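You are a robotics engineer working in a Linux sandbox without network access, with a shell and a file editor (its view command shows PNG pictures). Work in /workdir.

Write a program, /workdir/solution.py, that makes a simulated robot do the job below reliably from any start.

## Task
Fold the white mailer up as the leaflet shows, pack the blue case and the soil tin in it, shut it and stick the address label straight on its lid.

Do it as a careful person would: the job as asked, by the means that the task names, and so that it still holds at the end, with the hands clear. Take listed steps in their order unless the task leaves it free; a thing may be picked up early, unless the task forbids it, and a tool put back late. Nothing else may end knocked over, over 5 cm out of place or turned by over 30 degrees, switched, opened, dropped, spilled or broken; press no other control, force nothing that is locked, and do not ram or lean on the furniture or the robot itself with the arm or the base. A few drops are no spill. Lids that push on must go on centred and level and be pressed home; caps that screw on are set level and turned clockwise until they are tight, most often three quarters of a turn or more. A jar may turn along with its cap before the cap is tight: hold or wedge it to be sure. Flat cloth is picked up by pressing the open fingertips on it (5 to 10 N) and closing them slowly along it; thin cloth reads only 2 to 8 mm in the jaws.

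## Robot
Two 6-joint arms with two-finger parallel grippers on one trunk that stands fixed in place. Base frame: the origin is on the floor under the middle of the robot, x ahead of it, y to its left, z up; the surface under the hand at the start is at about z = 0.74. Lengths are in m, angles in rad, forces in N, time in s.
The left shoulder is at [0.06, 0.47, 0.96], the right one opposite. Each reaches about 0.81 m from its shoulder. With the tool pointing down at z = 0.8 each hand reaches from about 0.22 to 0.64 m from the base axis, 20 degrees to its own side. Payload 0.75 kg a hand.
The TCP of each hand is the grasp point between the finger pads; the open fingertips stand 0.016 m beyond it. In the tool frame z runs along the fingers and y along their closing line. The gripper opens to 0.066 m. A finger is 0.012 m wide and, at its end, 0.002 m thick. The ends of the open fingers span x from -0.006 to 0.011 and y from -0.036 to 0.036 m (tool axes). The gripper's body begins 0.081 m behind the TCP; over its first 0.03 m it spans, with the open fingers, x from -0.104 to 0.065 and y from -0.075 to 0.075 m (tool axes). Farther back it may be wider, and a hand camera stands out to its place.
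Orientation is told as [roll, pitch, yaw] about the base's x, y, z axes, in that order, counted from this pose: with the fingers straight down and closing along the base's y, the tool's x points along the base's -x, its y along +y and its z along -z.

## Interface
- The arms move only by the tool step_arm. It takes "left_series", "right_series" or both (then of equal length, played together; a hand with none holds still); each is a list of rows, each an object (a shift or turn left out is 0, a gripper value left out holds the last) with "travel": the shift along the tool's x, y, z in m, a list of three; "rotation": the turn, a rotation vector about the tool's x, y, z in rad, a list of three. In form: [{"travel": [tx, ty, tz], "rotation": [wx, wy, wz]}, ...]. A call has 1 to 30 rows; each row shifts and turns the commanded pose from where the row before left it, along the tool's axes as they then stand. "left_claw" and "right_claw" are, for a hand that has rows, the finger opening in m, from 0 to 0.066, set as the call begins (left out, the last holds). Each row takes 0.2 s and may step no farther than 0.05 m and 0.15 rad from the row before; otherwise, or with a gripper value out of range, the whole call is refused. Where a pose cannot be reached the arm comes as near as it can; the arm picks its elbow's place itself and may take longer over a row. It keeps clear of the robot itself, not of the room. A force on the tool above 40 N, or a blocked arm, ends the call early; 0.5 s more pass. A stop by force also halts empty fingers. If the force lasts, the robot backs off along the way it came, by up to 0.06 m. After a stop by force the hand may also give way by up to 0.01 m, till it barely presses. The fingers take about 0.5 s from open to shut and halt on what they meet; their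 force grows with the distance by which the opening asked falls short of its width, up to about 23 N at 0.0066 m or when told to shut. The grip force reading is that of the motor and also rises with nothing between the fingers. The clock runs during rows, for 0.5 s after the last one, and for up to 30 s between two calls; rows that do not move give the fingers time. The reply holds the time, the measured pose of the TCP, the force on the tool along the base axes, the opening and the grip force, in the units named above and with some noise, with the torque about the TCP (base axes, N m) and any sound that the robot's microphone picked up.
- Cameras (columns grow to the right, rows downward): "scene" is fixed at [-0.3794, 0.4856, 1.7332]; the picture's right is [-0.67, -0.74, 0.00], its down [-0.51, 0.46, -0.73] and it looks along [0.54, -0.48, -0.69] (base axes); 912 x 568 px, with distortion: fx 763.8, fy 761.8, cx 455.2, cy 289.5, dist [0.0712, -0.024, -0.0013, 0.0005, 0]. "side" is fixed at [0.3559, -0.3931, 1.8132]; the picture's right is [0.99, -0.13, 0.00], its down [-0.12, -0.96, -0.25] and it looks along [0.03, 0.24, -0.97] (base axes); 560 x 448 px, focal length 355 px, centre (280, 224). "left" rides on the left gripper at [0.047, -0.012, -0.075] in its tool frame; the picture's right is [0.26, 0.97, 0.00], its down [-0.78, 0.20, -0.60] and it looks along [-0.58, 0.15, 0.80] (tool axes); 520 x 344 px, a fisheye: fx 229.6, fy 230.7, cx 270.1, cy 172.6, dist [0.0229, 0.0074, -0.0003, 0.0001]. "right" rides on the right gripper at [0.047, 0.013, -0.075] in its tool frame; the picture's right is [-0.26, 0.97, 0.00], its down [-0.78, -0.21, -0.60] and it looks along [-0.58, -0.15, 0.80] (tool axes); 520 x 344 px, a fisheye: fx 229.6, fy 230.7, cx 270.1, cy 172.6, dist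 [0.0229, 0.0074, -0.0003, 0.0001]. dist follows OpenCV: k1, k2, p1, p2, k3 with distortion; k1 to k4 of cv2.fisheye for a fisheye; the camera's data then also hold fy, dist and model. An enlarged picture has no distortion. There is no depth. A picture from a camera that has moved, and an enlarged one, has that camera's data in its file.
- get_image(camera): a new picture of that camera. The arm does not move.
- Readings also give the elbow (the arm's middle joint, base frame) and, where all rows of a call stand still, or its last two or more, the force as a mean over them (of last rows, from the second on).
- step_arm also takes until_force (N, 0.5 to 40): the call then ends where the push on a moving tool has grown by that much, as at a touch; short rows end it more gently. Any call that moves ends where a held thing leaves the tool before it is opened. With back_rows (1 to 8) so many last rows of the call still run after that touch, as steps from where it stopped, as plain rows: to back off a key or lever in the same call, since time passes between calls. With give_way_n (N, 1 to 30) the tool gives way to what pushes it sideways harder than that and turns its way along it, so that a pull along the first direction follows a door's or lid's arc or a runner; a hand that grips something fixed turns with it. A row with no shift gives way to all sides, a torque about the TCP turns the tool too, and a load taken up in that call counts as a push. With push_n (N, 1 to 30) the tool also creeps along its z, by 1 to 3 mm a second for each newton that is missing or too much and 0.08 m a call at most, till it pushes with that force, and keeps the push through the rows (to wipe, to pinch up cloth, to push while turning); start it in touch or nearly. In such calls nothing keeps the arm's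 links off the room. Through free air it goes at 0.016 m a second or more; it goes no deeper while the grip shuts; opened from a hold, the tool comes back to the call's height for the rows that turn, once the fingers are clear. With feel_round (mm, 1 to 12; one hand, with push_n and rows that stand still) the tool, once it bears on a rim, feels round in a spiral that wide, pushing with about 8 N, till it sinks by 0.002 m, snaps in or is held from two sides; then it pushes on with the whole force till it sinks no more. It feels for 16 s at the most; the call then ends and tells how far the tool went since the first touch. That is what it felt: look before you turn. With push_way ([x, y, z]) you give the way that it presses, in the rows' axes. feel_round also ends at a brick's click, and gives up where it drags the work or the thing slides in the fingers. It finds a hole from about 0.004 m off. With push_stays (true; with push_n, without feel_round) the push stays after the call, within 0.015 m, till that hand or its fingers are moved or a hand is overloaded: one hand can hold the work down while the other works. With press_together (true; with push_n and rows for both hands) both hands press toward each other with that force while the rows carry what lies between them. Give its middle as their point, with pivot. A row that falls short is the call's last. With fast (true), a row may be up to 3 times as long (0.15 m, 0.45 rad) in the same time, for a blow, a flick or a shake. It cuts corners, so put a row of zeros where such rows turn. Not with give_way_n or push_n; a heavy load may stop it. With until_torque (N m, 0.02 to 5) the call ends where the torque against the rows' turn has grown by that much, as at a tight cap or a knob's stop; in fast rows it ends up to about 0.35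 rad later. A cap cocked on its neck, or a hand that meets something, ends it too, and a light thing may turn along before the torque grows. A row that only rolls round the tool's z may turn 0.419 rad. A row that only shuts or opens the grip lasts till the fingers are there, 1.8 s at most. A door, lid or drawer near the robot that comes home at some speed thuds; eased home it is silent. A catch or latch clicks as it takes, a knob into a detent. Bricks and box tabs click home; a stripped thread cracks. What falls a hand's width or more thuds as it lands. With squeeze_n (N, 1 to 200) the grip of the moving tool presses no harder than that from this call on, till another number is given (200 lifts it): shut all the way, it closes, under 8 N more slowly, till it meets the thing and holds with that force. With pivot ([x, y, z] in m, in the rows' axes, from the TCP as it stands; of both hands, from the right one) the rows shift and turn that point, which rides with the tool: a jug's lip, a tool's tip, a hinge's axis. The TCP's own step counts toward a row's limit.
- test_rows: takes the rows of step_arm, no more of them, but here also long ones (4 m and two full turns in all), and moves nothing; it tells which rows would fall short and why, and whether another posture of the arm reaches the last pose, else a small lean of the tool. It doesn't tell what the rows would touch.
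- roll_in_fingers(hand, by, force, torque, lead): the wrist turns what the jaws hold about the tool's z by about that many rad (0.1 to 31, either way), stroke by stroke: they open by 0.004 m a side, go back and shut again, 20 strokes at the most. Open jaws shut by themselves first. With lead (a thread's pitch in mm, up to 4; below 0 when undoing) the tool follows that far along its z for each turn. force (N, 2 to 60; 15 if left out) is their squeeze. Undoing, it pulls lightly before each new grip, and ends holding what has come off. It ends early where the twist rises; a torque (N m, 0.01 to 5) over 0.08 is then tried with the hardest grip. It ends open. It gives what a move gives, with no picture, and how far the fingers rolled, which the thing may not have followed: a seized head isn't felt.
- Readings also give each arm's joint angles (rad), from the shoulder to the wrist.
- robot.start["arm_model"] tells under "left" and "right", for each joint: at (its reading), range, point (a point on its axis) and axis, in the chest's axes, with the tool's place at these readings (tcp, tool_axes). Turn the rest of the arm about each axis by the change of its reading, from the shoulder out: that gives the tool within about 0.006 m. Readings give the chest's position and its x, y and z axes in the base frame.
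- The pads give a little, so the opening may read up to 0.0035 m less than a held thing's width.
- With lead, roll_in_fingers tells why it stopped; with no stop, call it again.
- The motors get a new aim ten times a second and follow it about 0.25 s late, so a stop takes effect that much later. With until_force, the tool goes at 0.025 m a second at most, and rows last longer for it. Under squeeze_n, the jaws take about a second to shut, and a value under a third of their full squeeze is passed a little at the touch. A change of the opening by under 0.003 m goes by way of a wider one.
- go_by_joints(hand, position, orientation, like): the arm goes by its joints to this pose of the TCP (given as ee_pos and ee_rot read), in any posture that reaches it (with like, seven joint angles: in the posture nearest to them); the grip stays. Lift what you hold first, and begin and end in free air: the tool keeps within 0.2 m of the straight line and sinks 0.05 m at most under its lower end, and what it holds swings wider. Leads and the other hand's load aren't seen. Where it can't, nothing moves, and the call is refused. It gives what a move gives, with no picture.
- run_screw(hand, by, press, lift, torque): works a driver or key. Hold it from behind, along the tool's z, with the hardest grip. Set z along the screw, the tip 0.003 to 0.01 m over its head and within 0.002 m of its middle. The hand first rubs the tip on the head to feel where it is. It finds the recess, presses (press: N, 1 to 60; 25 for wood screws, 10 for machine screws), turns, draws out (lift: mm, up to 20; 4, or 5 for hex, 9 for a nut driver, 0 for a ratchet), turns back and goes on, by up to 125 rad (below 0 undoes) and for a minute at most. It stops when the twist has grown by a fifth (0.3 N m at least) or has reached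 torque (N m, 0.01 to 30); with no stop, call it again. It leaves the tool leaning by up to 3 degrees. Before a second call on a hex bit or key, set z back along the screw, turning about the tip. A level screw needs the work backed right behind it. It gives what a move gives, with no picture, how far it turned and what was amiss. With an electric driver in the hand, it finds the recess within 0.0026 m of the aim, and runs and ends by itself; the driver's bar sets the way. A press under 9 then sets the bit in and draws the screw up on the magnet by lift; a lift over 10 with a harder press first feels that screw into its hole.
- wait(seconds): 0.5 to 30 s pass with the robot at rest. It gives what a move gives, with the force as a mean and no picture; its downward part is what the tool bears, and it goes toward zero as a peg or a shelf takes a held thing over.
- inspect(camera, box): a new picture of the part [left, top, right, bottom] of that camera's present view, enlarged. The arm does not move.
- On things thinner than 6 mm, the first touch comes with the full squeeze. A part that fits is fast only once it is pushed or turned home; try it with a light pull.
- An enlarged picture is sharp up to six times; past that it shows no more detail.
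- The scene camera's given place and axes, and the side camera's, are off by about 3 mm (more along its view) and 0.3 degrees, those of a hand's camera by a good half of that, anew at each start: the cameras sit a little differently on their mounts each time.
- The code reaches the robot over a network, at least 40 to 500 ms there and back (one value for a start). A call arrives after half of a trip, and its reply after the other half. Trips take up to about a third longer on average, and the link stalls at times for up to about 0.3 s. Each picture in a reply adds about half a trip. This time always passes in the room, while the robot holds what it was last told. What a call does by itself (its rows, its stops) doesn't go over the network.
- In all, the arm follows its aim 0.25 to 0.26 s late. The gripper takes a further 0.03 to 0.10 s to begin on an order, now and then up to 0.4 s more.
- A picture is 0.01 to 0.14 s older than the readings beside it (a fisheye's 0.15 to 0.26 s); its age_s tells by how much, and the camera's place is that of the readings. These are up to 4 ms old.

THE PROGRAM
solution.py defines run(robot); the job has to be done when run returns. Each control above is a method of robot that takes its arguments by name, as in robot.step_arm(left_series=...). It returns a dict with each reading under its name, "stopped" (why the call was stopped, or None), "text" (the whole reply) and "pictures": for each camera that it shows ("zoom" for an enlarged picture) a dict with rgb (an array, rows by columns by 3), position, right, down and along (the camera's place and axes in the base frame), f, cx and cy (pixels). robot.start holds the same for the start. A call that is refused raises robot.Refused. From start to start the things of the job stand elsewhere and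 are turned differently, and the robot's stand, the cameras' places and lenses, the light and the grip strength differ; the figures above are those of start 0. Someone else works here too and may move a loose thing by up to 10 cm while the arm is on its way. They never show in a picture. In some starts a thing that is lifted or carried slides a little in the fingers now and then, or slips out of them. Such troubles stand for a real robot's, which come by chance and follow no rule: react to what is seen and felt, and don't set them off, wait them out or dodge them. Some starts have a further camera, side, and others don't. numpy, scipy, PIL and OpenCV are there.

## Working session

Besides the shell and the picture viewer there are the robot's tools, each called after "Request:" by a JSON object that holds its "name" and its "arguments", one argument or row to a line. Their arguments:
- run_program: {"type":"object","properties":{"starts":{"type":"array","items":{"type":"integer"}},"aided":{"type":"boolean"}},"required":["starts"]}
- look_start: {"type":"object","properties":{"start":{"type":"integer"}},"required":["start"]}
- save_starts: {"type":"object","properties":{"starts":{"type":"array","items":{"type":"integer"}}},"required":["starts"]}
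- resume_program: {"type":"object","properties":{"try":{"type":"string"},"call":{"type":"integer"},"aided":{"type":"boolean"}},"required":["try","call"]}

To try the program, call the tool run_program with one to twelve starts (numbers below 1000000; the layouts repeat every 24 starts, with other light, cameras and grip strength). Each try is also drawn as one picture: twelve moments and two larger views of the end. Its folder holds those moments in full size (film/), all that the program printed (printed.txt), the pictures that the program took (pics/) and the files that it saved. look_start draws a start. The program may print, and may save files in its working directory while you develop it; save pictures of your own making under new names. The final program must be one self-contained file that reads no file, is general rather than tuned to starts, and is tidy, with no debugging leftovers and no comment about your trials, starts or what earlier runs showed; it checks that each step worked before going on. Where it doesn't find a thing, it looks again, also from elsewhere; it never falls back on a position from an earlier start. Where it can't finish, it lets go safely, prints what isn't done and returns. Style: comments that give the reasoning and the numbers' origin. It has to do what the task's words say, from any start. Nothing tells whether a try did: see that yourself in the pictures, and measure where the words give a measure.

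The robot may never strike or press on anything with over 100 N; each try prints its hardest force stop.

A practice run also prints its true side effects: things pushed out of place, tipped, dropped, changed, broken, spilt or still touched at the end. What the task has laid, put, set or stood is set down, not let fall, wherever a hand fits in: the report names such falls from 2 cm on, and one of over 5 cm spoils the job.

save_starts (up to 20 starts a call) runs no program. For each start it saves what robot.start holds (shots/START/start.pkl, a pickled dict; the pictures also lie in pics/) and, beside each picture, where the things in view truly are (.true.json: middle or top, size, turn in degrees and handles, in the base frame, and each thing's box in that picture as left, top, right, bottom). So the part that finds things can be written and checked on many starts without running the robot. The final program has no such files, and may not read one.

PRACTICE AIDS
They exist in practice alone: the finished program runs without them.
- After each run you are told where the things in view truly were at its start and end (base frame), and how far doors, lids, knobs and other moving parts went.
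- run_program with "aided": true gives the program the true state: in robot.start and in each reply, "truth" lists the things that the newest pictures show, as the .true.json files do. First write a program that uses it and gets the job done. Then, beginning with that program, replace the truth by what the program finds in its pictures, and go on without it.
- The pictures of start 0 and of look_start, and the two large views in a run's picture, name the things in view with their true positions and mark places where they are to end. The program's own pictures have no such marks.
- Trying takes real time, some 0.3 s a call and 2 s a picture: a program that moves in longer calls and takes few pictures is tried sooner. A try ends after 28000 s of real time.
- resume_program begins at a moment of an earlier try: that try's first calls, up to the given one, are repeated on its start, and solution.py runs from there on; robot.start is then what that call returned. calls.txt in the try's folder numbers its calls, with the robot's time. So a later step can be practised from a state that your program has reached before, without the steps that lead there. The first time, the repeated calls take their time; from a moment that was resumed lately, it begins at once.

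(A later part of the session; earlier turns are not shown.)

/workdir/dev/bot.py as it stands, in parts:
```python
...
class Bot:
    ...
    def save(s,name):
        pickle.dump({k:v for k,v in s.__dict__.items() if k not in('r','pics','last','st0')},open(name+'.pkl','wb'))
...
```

View /tmp/a.png

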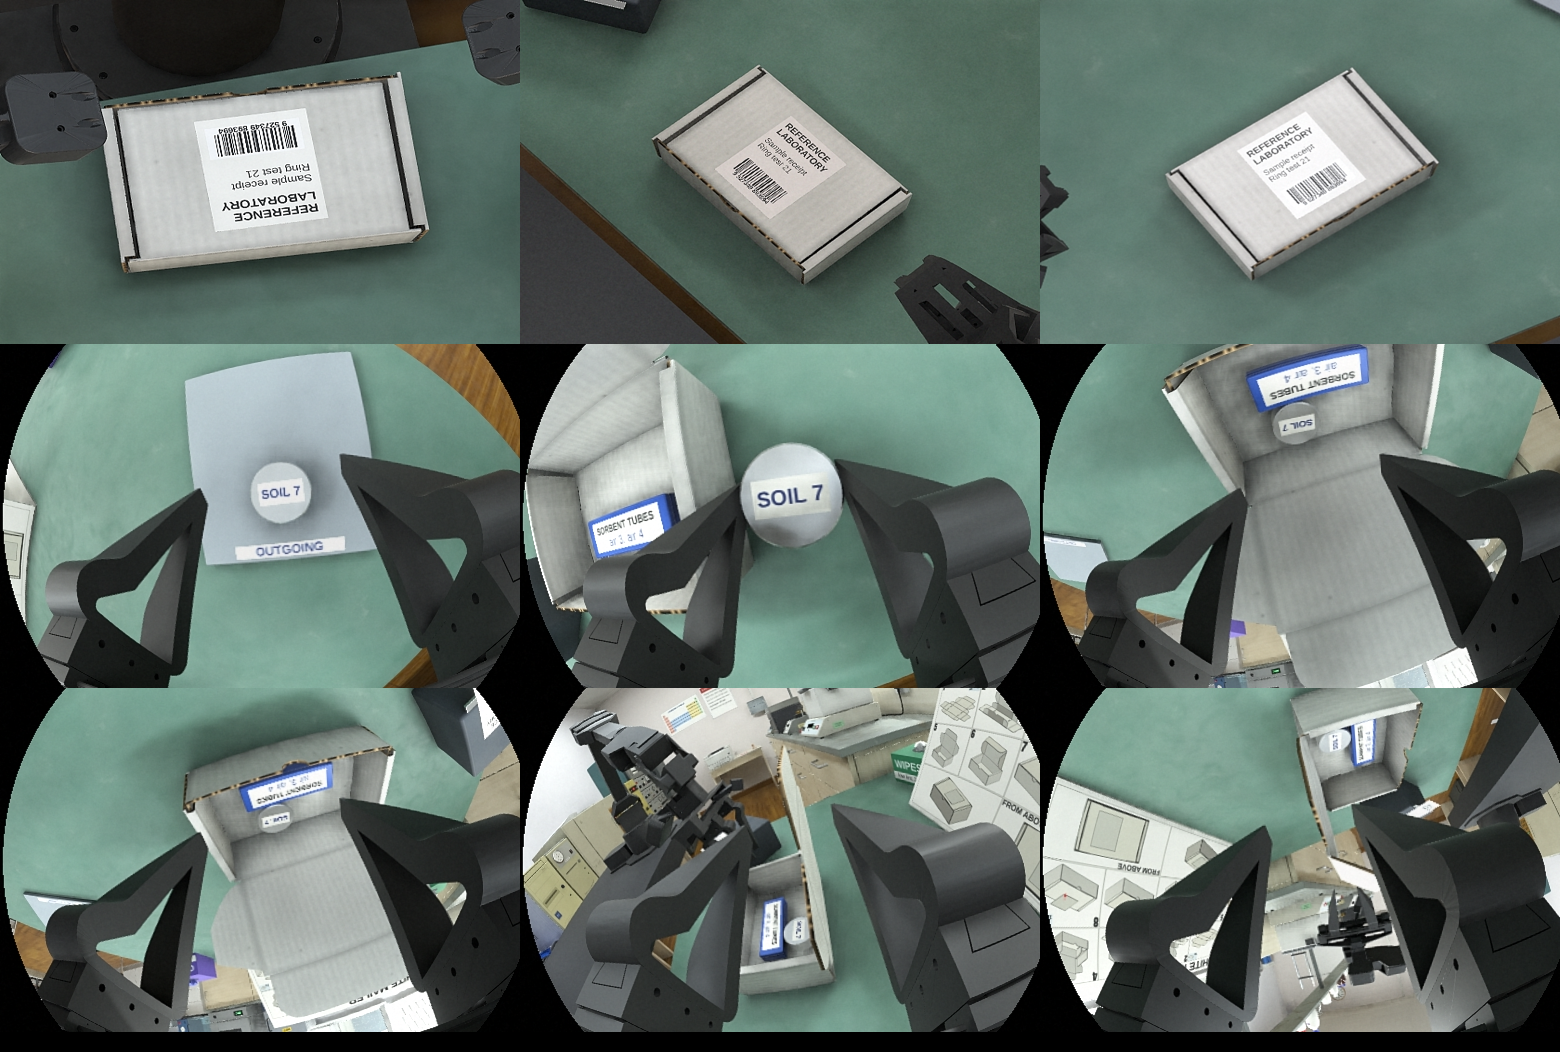

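Request:
{"name": "run_program", "arguments": {
  "starts": [2901,3166,3606,4124],
  "aided": false
}}

```text
start 2901: the program ran to its end; ended at 1344 s after 711 calls; force stops 1, the hardest at 40 N; side effects: none; picture: runs/091_start2901/film.png
truly, at the start (base frame, m): white mailer middle [0.364, 0.008, 0.741], turned -115.0 degrees; blue case middle [0.373, -0.303, 0.757], turned 12.0 degrees; white mailer inside top [0.368, 0.007, 0.743], turned -115.0 degrees; soil tin middle [0.389, -0.379, 0.757], turned 12.0 degrees; address label middle [0.338, 0.349, 0.815], turned -111.0 degrees; white mailer left front ear middle [0.335, 0.15, 0.741], turned to -0.0 degrees (shut 90.0, open 0.0); white mailer front wall middle [0.285, 0.046, 0.741], turned to 0.0 degrees (shut 90.0, open 0.0); white mailer left outer wall middle [0.416, 0.119, 0.741], turned to -0.0 degrees (shut 90.0, open 0.0); white mailer left wall top middle [0.43, 0.148, 0.741], turned to 0.0 degrees (shut 90.0, open 0.0); white mailer left inner wall middle [0.444, 0.177, 0.741], turned to 0.0 degrees (shut 90.0, open 0.0); white mailer left back ear middle [0.492, 0.076, 0.741], turned to 0.0 degrees (shut 90.0, open 0.0); white mailer back wall middle [0.444, -0.029, 0.741], turned to -0.0 degrees (shut 90.0, open 0.0); white mailer right front ear middle [0.236, -0.059, 0.741], turned to -0.0 degrees (shut 90.0, open 0.0); white mailer right outer wall middle [0.312, -0.102, 0.741], turned to -0.0 degrees (shut 90.0, open 0.0); white mailer right back ear middle [0.393, -0.134, 0.741], turned to 0.0 degrees (shut 90.0, open 0.0); label feeder middle [0.376, 0.335, 0.777], turned -111.0 degrees
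truly, at the end (base frame, m): white mailer middle [0.427, 0.037, 0.741], turned -84.0 degrees; blue case middle [0.413, 0.035, 0.752], turned -83.0 degrees; white mailer inside top [0.431, 0.037, 0.743], turned -84.0 degrees; soil tin middle [0.457, 0.016, 0.752], turned 62.0 degrees; address label middle [0.429, 0.034, 0.799], turned -84.0 degrees; label feeder middle [0.376, 0.335, 0.777], turned -111.0 degrees; outgoing samples board middle [0.383, -0.35, 0.744], turned 12.0 degrees; white mailer left wall top middle [0.418, 0.127, 0.8], turned to 86.7 degrees (shut 90.0, open 0.0); white mailer left outer wall middle [0.418, 0.13, 0.771], turned to 89.5 degrees (shut 90.0, open 0.0); white mailer left inner wall middle [0.419, 0.123, 0.771], turned to 92.6 degrees (shut 90.0, open 0.0); white mailer left lid wing middle [0.421, 0.114, 0.776], turned to 102.4 degrees (shut 90.0, open 0.0); white mailer left back ear middle [0.451, 0.13, 0.77], turned to 89.5 degrees (shut 90.0, open 0.0); white mailer right wall top middle [0.436, -0.053, 0.799], turned to 92.2 degrees (shut 90.0, open 0.0); white mailer right front ear middle [0.404, -0.056, 0.769], turned to 89.5 degrees (shut 90.0, open 0.0); white mailer lid middle [0.429, 0.037, 0.797], turned to 92.9 degrees (shut 90.0, open 0.0); white mailer right outer wall middle [0.436, -0.056, 0.771], turned to 89.5 degrees (shut 90.0, open 0.0)
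truly, parts that move: white mailer left front ear turns from 90 (shut) to 0 (open) degrees: -0 at the start, -17 to 149.4 on the way, 89.5 at the end; white mailer front wall turns from 90 (shut) to 0 (open) degrees: 0 at the start, 0 to 142.4 on the way, 91.3 at the end; white mailer left outer wall turns from 90 (shut) to 0 (open) degrees: -0 at the start, -0.2 to 91.1 on the way, 89.5 at the end; white mailer left wall top turns from 90 (shut) to 0 (open) degrees: 0 at the start, 0 to 98.1 on the way, 86.7 at the end; white mailer left inner wall turns from 90 (shut) to 0 (open) degrees: 0 at the start, 0 to 109.9 on the way, 92.6 at the end; white mailer left back ear turns from 90 (shut) to 0 (open) degrees: 0 at the start, 0 to 167.4 on the way, 89.5 at the end; white mailer back wall turns from 90 (shut) to 0 (open) degrees: -0 at the start, -0.1 to 89.3 on the way, 89.3 at the end; white mailer right front ear turns from 90 (shut) to 0 (open) degrees: -0 at the start, -17 to 150 on the way, 89.5 at the end
Trying again to lift the front wall: stopped in row 4 (right hand): the force on the tool passed its limit at 40 N (the readings are from after the stop); the commanded pose is now the measured one.

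start 3166: the program ran to its end; ended at 1195 s after 718 calls; force stops 0; side effects: none; picture: runs/091_start3166/film.png
truly, at the start (base frame, m): white mailer middle [0.337, -0.05, 0.741], turned -67.0 degrees; blue case middle [0.542, -0.293, 0.757], turned 175.0 degrees; white mailer inside top [0.34, -0.048, 0.743], turned -67.0 degrees; soil tin middle [0.548, -0.215, 0.757], turned 175.0 degrees; address label middle [0.344, 0.325, 0.815], turned -90.0 degrees; white mailer right front ear middle [0.303, -0.19, 0.741], turned to -0.0 degrees (shut 90.0, open 0.0); white mailer right outer wall middle [0.385, -0.162, 0.741], turned to -0.0 degrees (shut 90.0, open 0.0); white mailer right wall top middle [0.398, -0.192, 0.741], turned to 0.0 degrees (shut 90.0, open 0.0); white mailer front wall middle [0.256, -0.084, 0.741], turned to 0.0 degrees (shut 90.0, open 0.0); white mailer left outer wall middle [0.288, 0.063, 0.741], turned to -0.0 degrees (shut 90.0, open 0.0); white mailer left wall top middle [0.276, 0.093, 0.741], turned to 0.0 degrees (shut 90.0, open 0.0); white mailer right inner wall middle [0.41, -0.221, 0.741], turned to 0.0 degrees (shut 90.0, open 0.0); white mailer left inner wall middle [0.263, 0.122, 0.741], turned to 0.0 degrees (shut 90.0, open 0.0); white mailer left front ear middle [0.211, 0.023, 0.741], turned to -0.0 degrees (shut 90.0, open 0.0); white mailer left back ear middle [0.371, 0.091, 0.741], turned to 0.0 degrees (shut 90.0, open 0.0); white mailer right back ear middle [0.462, -0.122, 0.741], turned to 0.0 degrees (shut 90.0, open 0.0)
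truly, at the end (base frame, m): white mailer middle [0.416, 0.04, 0.741], turned -85.0 degrees; blue case middle [0.402, 0.037, 0.752], turned -84.0 degrees; white mailer inside top [0.42, 0.04, 0.743], turned -85.0 degrees; soil tin middle [0.448, 0.018, 0.752], turned -164.0 degrees; address label middle [0.416, 0.043, 0.799], turned -86.0 degrees; label feeder middle [0.385, 0.325, 0.777], turned -90.0 degrees; white mailer left wall top middle [0.408, 0.13, 0.8], turned to 81.2 degrees (shut 90.0, open 0.0); white mailer left front ear middle [0.376, 0.127, 0.769], turned to 89.5 degrees (shut 90.0, open 0.0); white mailer left outer wall middle [0.408, 0.133, 0.771], turned to 89.6 degrees (shut 90.0, open 0.0); white mailer left inner wall middle [0.408, 0.126, 0.772], turned to 98.1 degrees (shut 90.0, open 0.0); white mailer left lid wing middle [0.411, 0.117, 0.776], turned to 102.2 degrees (shut 90.0, open 0.0); white mailer left back ear middle [0.441, 0.133, 0.77], turned to 89.5 degrees (shut 90.0, open 0.0); outgoing samples board middle [0.545, -0.245, 0.744], turned 175.0 degrees; white mailer right wall top middle [0.424, -0.05, 0.8], turned to 88.5 degrees (shut 90.0, open 0.0); white mailer right front ear middle [0.392, -0.053, 0.769], turned to 89.5 degrees (shut 90.0, open 0.0); white mailer lid middle [0.418, 0.04, 0.797], turned to 92.9 degrees (shut 90.0, open 0.0)
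truly, parts that move: white mailer right front ear turns from 90 (shut) to 0 (open) degrees: -0 at the start, -17.4 to 150.2 on the way, 89.5 at the end; white mailer right outer wall turns from 90 (shut) to 0 (open) degrees: -0 at the start, -0.3 to 90.9 on the way, 89.5 at the end; white mailer right wall top turns from 90 (shut) to 0 (open) degrees: 0 at the start, -0.1 to 90.7 on the way, 88.5 at the end; white mailer front wall turns from 90 (shut) to 0 (open) degrees: 0 at the start, 0 to 142.5 on the way, 91.3 at the end; white mailer left outer wall turns from 90 (shut) to 0 (open) degrees: -0 at the start, -0.1 to 90.5 on the way, 89.6 at the end; white mailer left wall top turns from 90 (shut) to 0 (open) degrees: 0 at the start, 0 to 97.7 on the way, 81.2 at the end; white mailer right inner wall turns from 90 (shut) to 0 (open) degrees: 0 at the start, 0 to 110.2 on the way, 90.8 at the end; white mailer left inner wall turns from 90 (shut) to 0 (open) degrees: 0 at the start, 0 to 110 on the way, 98.1 at the end

start 3606: the program ran to its end; ended at 877 s after 432 calls; force stops 0; side effects: none; picture: runs/091_start3606/film.png
truly, at the start (base frame, m): white mailer middle [0.351, -0.084, 0.741], turned -96.0 degrees; blue case middle [0.528, -0.396, 0.757], turned 166.0 degrees; white mailer inside top [0.355, -0.084, 0.743], turned -96.0 degrees; soil tin middle [0.547, -0.32, 0.757], turned 166.0 degrees; address label middle [0.388, 0.29, 0.815], turned -115.0 degrees; white mailer right inner wall middle [0.333, -0.27, 0.741], turned to 0.0 degrees (shut 90.0, open 0.0); white mailer left front ear middle [0.277, 0.04, 0.741], turned to -0.0 degrees (shut 90.0, open 0.0); white mailer right wall top middle [0.336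, -0.238, 0.741], turned to 0.0 degrees (shut 90.0, open 0.0); white mailer left outer wall middle [0.363, 0.038, 0.741], turned to -0.0 degrees (shut 90.0, open 0.0); white mailer front wall middle [0.264, -0.075, 0.741], turned to -0.0 degrees (shut 90.0, open 0.0); white mailer left wall top middle [0.367, 0.07, 0.741], turned to 0.0 degrees (shut 90.0, open 0.0); white mailer right outer wall middle [0.339, -0.206, 0.741], turned to -0.0 degrees (shut 90.0, open 0.0); white mailer left inner wall middle [0.37, 0.102, 0.741], turned to 0.0 degrees (shut 90.0, open 0.0); white mailer right back ear middle [0.426, -0.208, 0.741], turned to 0.0 degrees (shut 90.0, open 0.0); white mailer right front ear middle [0.254, -0.191, 0.741], turned to -0.0 degrees (shut 90.0, open 0.0); white mailer left back ear middle [0.449, 0.023, 0.741], turned to 0.0 degrees (shut 90.0, open 0.0)
truly, at the end (base frame, m): white mailer middle [0.329, -0.002, 0.776], turned -90.0 degrees; blue case middle [0.528, -0.396, 0.757], turned 166.0 degrees; white mailer inside top [0.334, -0.002, 0.775], turned -90.0 degrees; soil tin middle [0.547, -0.32, 0.757], turned 166.0 degrees; address label middle [0.388, 0.29, 0.815], turned -115.0 degrees; label feeder middle [0.425, 0.273, 0.777], turned -115.0 degrees; white mailer right inner wall middle [0.332, -0.189, 0.78], turned to 8.4 degrees (shut 90.0, open 0.0); white mailer left inner wall middle [0.332, 0.184, 0.78], turned to 9.2 degrees (shut 90.0, open 0.0); white mailer right wall top middle [0.33, -0.157, 0.777], turned to -0.0 degrees (shut 90.0, open 0.0); white mailer left wall top middle [0.329, 0.153, 0.776], turned to -0.0 degrees (shut 90.0, open 0.0); white mailer right outer wall middle [0.33, -0.125, 0.777], turned to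 0.4 degrees (shut 90.0, open 0.0); white mailer right front ear middle [0.316, -0.094, 0.826], turned to 85.1 degrees (shut 90.0, open 0.0); white mailer left outer wall middle [0.329, 0.12, 0.776], turned to -0.0 degrees (shut 90.0, open 0.0); white mailer left front ear middle [0.316, 0.09, 0.826], turned to 85.6 degrees (shut 90.0, open 0.0); outgoing samples board middle [0.539, -0.349, 0.744], turned 166.0 degrees; white mailer right back ear middle [0.405, -0.094, 0.768], turned to 86.8 degrees (shut 90.0, open 0.0)
truly, parts that move: white mailer right inner wall turns from 90 (shut) to 0 (open) degrees: 0 at the start, 0 to 28.4 on the way, 8.4 at the end; white mailer left front ear turns from 90 (shut) to 0 (open) degrees: -0 at the start, -5.3 to 150.1 on the way, 85.6 at the end; white mailer right wall top turns from 90 (shut) to 0 (open) degrees: 0 at the start, 0 to 8.3 on the way, -0 at the end; white mailer left outer wall turns from 90 (shut) to 0 (open) degrees: -0 at the start, -0.2 to 0.4 on the way, -0 at the end; white mailer front wall turns from 90 (shut) to 0 (open) degrees: -0 at the start, -0 to 137.3 on the way, 76.8 at the end; white mailer left wall top turns from 90 (shut) to 0 (open) degrees: 0 at the start, 0 to 6.4 on the way, -0 at the end; white mailer right outer wall turns from 90 (shut) to 0 (open) degrees: -0 at the start, -0.1 to 0.4 on the way, 0.4 at the end; white mailer left inner wall turns from 90 (shut) to 0 (open) degrees: 0 at the start, 0 to 31.1 on the way, 9.2 at the end
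Trying again to roll one side wall: right hand out of reach, approached as far as the arm can: row 1 (row 1: the arm would meet the robot's body; short by 0.006 m and 0.017 rad).
Trying again to roll one side wall: the mailer is not to be seen where it was.
Trying again to roll one side wall: the mailer is not to be seen where it was.
Trying again to roll one side wall: the mailer is not to be seen where it was.
Trying again to roll one side wall: the mailer is not to be seen where it was.
Trying again to roll one side wall: the mailer is not to be seen where it was.
Giving up: six tries did not roll one side wall. Not done: roll one side wall, roll the other side wall, pack the case, pack the tin, crease the tuck flap, crease the wings and the lid, shut the lid, square the walls, stick the label on, wipe the label down, square the walls again.

start 4124: the program ran to its end; ended at 1259 s after 704 calls; force stops 0; side effects: none; picture: runs/091_start4124/film.png
truly, at the start (base frame, m): white mailer middle [0.34, -0.015, 0.741], turned -93.0 degrees; blue case middle [0.45, -0.315, 0.757], turned -54.0 degrees; white mailer inside top [0.344, -0.015, 0.743], turned -93.0 degrees; soil tin middle [0.387, -0.361, 0.757], turned -54.0 degrees; address label middle [0.348, 0.336, 0.815], turned -101.0 degrees; white mailer right inner wall middle [0.332, -0.201, 0.741], turned to 0.0 degrees (shut 90.0, open 0.0); white mailer right wall top middle [0.333, -0.17, 0.741], turned to 0.0 degrees (shut 90.0, open 0.0); white mailer right outer wall middle [0.335, -0.137, 0.741], turned to -0.0 degrees (shut 90.0, open 0.0); outgoing samples board middle [0.412, -0.343, 0.744], turned -54.0 degrees; white mailer right back ear middle [0.422,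 -0.135, 0.741], turned to 0.0 degrees (shut 90.0, open 0.0); white mailer right front ear middle [0.248, -0.127, 0.741], turned to -0.0 degrees (shut 90.0, open 0.0); white mailer left front ear middle [0.259, 0.105, 0.741], turned to -0.0 degrees (shut 90.0, open 0.0); white mailer right lid wing middle [0.511, -0.126, 0.741], turned to 0.0 degrees (shut 90.0, open 0.0); white mailer front wall middle [0.252, -0.011, 0.741], turned to -0.0 degrees (shut 90.0, open 0.0); white mailer left outer wall middle [0.346, 0.108, 0.741], turned to -0.0 degrees (shut 90.0, open 0.0); white mailer left wall top middle [0.347, 0.14, 0.741], turned to 0.0 degrees (shut 90.0, open 0.0)
truly, at the end (base frame, m): white mailer middle [0.43, 0.051, 0.741], turned -83.0 degrees; blue case middle [0.413, 0.053, 0.752], turned -82.0 degrees; white mailer inside top [0.434, 0.051, 0.743], turned -83.0 degrees; address label middle [0.433, 0.049, 0.799], turned -83.0 degrees; label feeder middle [0.388, 0.328, 0.777], turned -101.0 degrees; outgoing samples board middle [0.412, -0.343, 0.744], turned -54.0 degrees; white mailer left wall top middle [0.419, 0.141, 0.8], turned to 85.1 degrees (shut 90.0, open 0.0); white mailer left front ear middle [0.387, 0.137, 0.769], turned to 89.5 degrees (shut 90.0, open 0.0); white mailer left outer wall middle [0.419, 0.144, 0.771], turned to 89.5 degrees (shut 90.0, open 0.0); white mailer left inner wall middle [0.42, 0.137, 0.772], turned to 94.1 degrees (shut 90.0, open 0.0); white mailer left lid wing middle [0.423, 0.128, 0.776], turned to 102.3 degrees (shut 90.0, open 0.0); white mailer left back ear middle [0.452, 0.144, 0.77], turned to 89.5 degrees (shut 90.0, open 0.0); white mailer lid middle [0.432, 0.051, 0.797], turned to 92.9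 degrees (shut 90.0, open 0.0); white mailer front wall middle [0.372, 0.044, 0.77], turned to 91.3 degrees (shut 90.0, open 0.0); white mailer tuck flap middle [0.375, 0.045, 0.77], turned to 86.5 degrees (shut 90.0, open 0.0); white mailer right wall top middle [0.44, -0.039, 0.8], turned to 83.3 degrees (shut 90.0, open 0.0)
truly, parts that move: white mailer right inner wall turns from 90 (shut) to 0 (open) degrees: 0 at the start, 0 to 111.1 on the way, 95.9 at the end; white mailer right wall top turns from 90 (shut) to 0 (open) degrees: 0 at the start, -0.3 to 89.7 on the way, 83.3 at the end; white mailer right outer wall turns from 90 (shut) to 0 (open) degrees: -0 at the start, -0.1 to 90.9 on the way, 89.6 at the end; white mailer right back ear turns from 90 (shut) to 0 (open) degrees: 0 at the start, 0 to 164.5 on the way, 89.5 at the end; white mailer right front ear turns from 90 (shut) to 0 (open) degrees: -0 at the start, -10.3 to 150.1 on the way, 89.5 at the end; white mailer left front ear turns from 90 (shut) to 0 (open) degrees: -0 at the start, -10.3 to 149.8 on the way, 89.5 at the end; white mailer right lid wing turns from 90 (shut) to 0 (open) degrees: 0 at the start, -0.7 to 172 on the way, 103.1 at the end; white mailer front wall turns from 90 (shut) to 0 (open) degrees: -0 at the start, -0 to 139.7 on the way, 91.3 at the end
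Trying again to lift the front wall: the edge slipped from the fingertip.
```

View /workdir/runs/091_start3606/film.png

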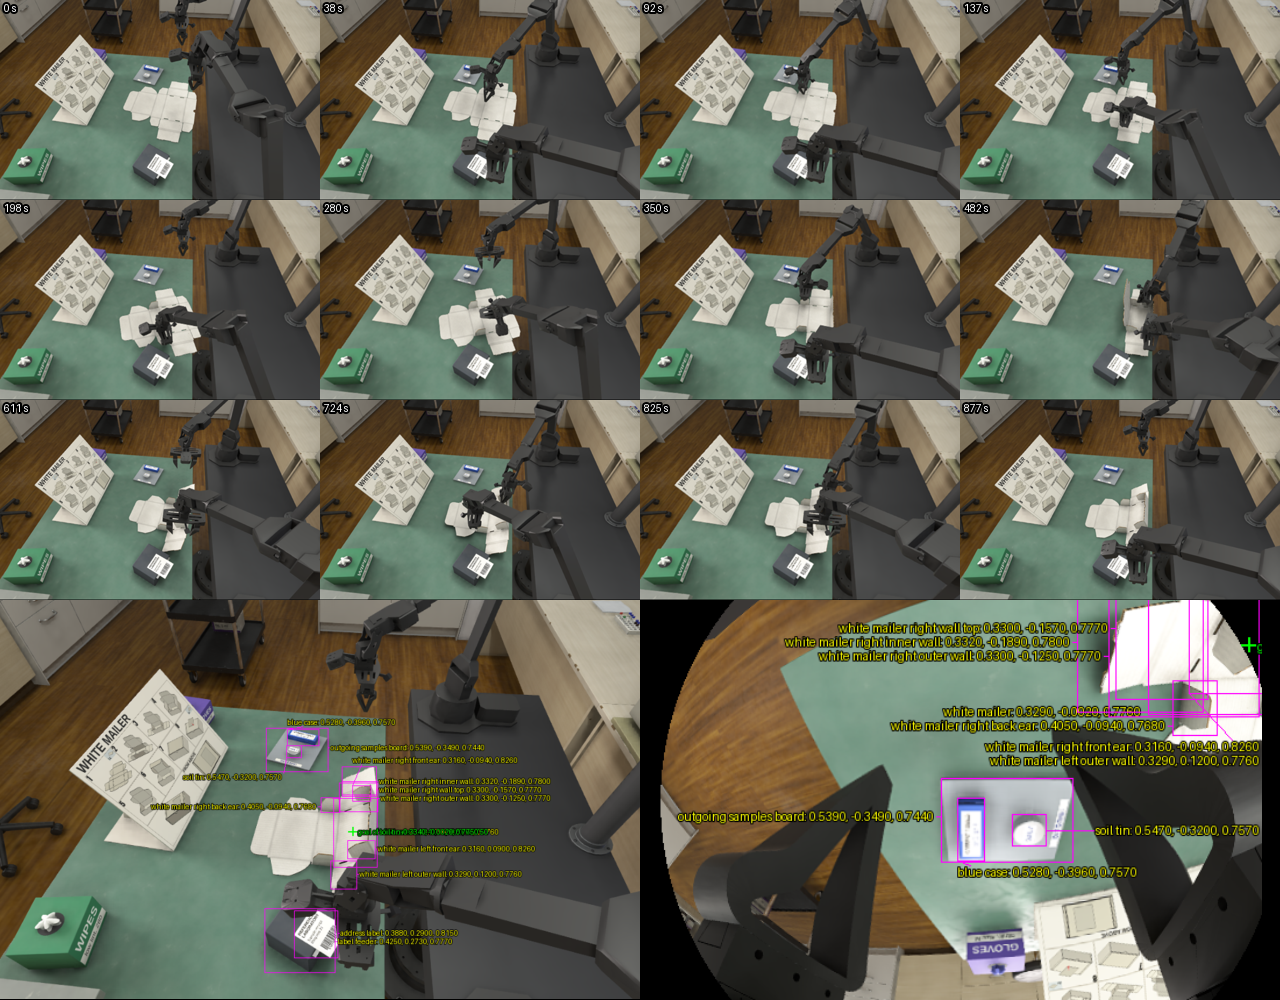

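```bash
cd /workdir; python - <<'E'
from PIL import Image
import glob,re
o=Image.new('RGB',(1560,1376))
def fit(m): return m.convert('RGB').resize((520,344))
for i,s in enumerate(('089_start964','089_start1207','089_start1685','089_start2171','090_start2587','091_start2901','091_start3166','091_start4124')):
    z=sorted(glob.glob(f'runs/{s}/pics/*zoom*.png')); o.paste(fit(Image.open(z[-1])),(i%3*520,i//3*344))
r=sorted(glob.glob('runs/091_start4124/pics/*_right.png')); n=[int(re.findall(r'(\d+)_right',f)[0]) for f in r]; print(n)
r=[f for f,k in zip(r,n) if k>500][1:5]
for i,f in enumerate(r,8): o.paste(fit(Image.open(f)),(i%3*520,i//3*344))
o.save('/tmp/a.png')
E
grep -n "def roll_first" -B22 -A40 src/p6*.py; cmp solution.py /tmp/solution_089.py && echo same
```

```text
[0, 11, 14, 16, 19, 21, 24, 27, 56, 72, 90, 115, 124, 162, 220, 243, 269, 292, 303, 309, 397, 408, 436, 445, 460, 466, 470, 478, 492, 499, 522, 531, 537, 588, 616, 622, 640, 649, 653, 674, 695, 737, 757]
306-    raise Setback("the side wall's tabs do not catch")
307-
308-
309-def side_grip(rig, s, forward=5):
310-    """Where a hand grips a rolled side wall to hold the tray."""
311-    return rig.hands[s].to(Pose((89.5 * s, -18, 38), lean(s, 0, forward)), claw=28)
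312-
313-
314-def hold_side(rig, move):
315-    grasp(rig, move)
316-    rig.go(move.hand.to(push=-8 * Z), hold=1)
317-
318-
319-def let_go(rig, hand, gap=28, back=50):
320-    rig.go(hand.to(claw=gap, push=ZERO), hold=2, squeeze=200)
321-    rig.go(hand.to(rig.goal(hand).back(back)), step=20)
322-
323-
324-def open_sides(rig):
325-    return [s for s in SIDES if rig.mailer["outer", s] < 82]
326-
327-
328:def roll_first(rig, s):
329-    s = next((side for side in SIDES if rig.mailer["outer", side] > 25), s)     # a wall once begun is in the way
330-    raise_back(rig, -s)
331-    try:
332-        roll(rig, s)
333-    except Setback:
334-        tip_back(rig, rig.hands[-s], -36)       # let go upright, it would fling the tray over
335-        raise
336-    let_go(rig, rig.hands[-s], back=60)
337-    rig.expect({"back": 84, ("back ear", -s): 86})
338-
339-
340-def roll_second(rig):
341-    s = open_sides(rig)[0]
342-    holder = side_grip(rig, -s)
343-    rig.approach(hover(holder, 45))
344-    hold_side(rig, holder)
345-    roll(rig, s)
346-    let_go(rig, holder.hand)
same
```

View /tmp/a.png

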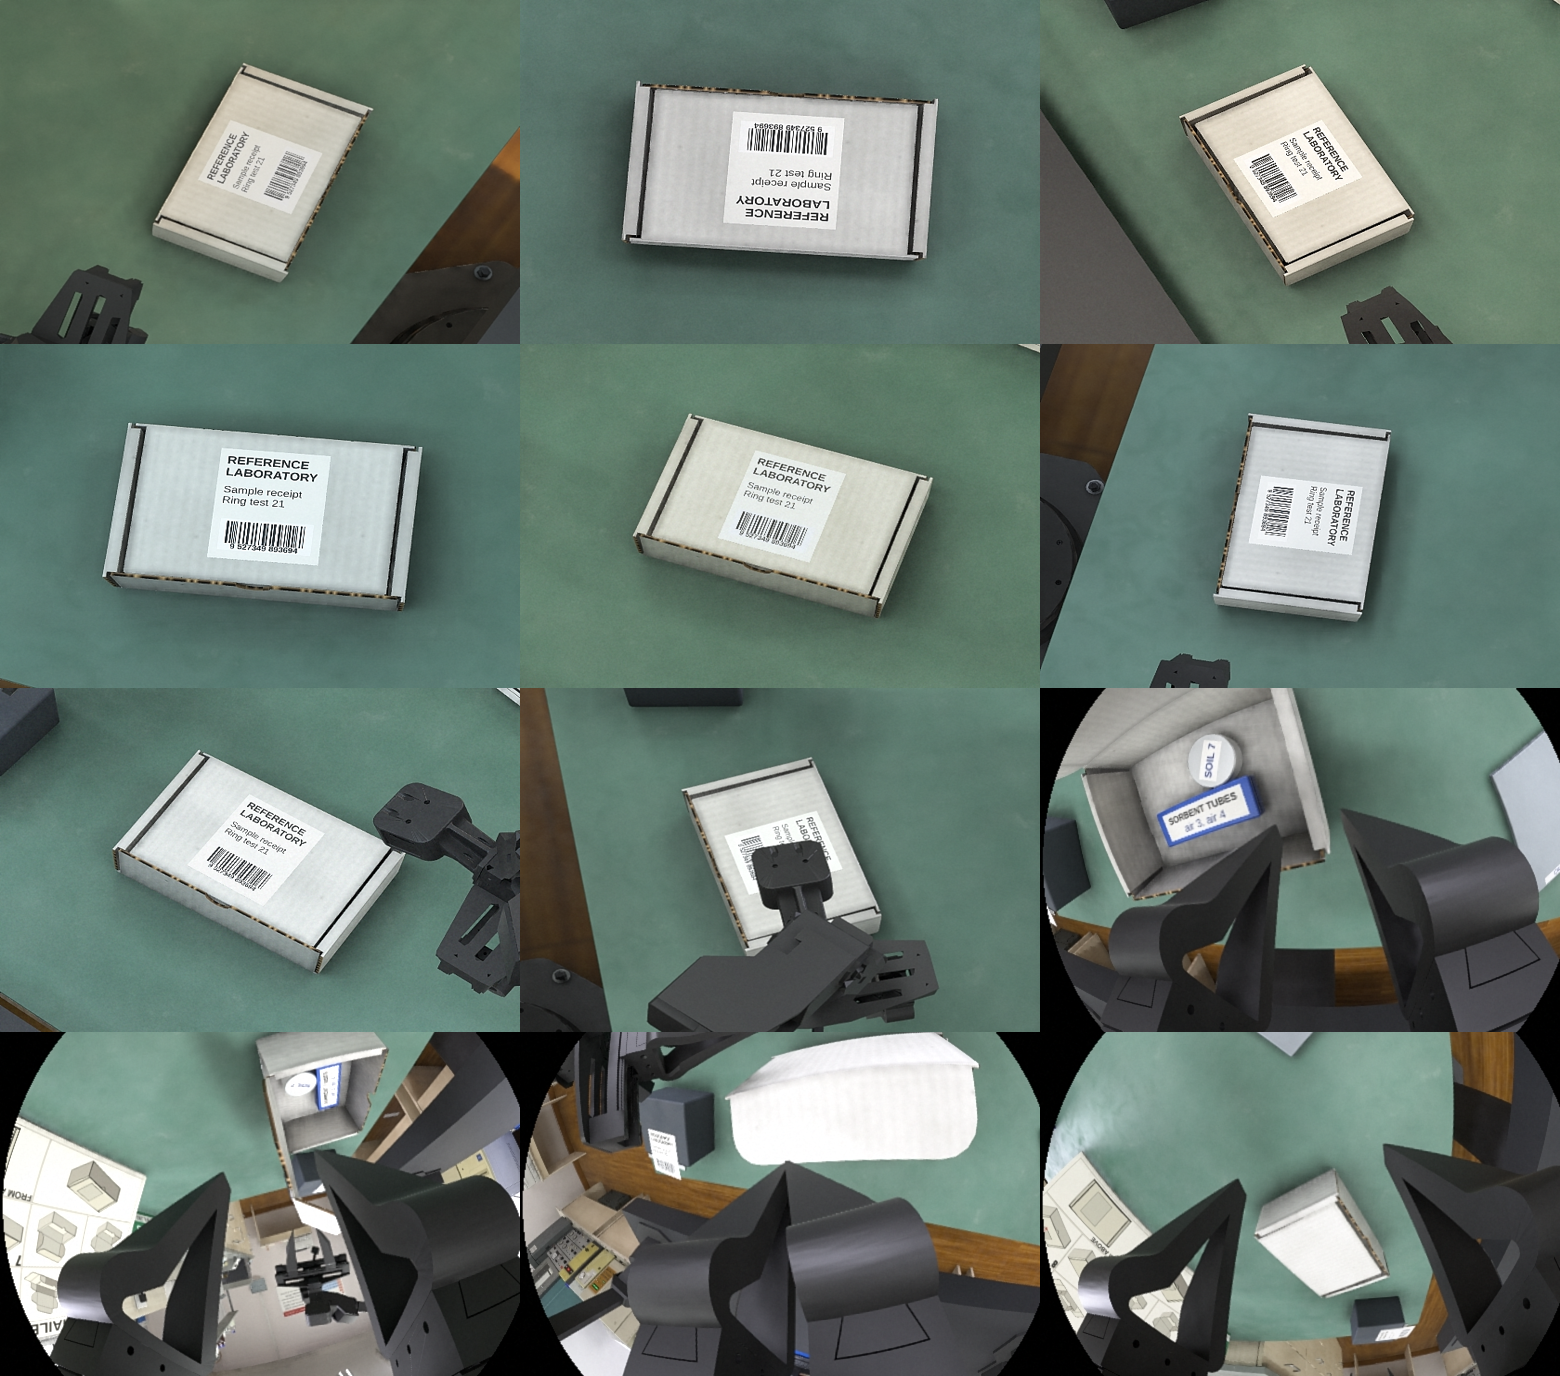

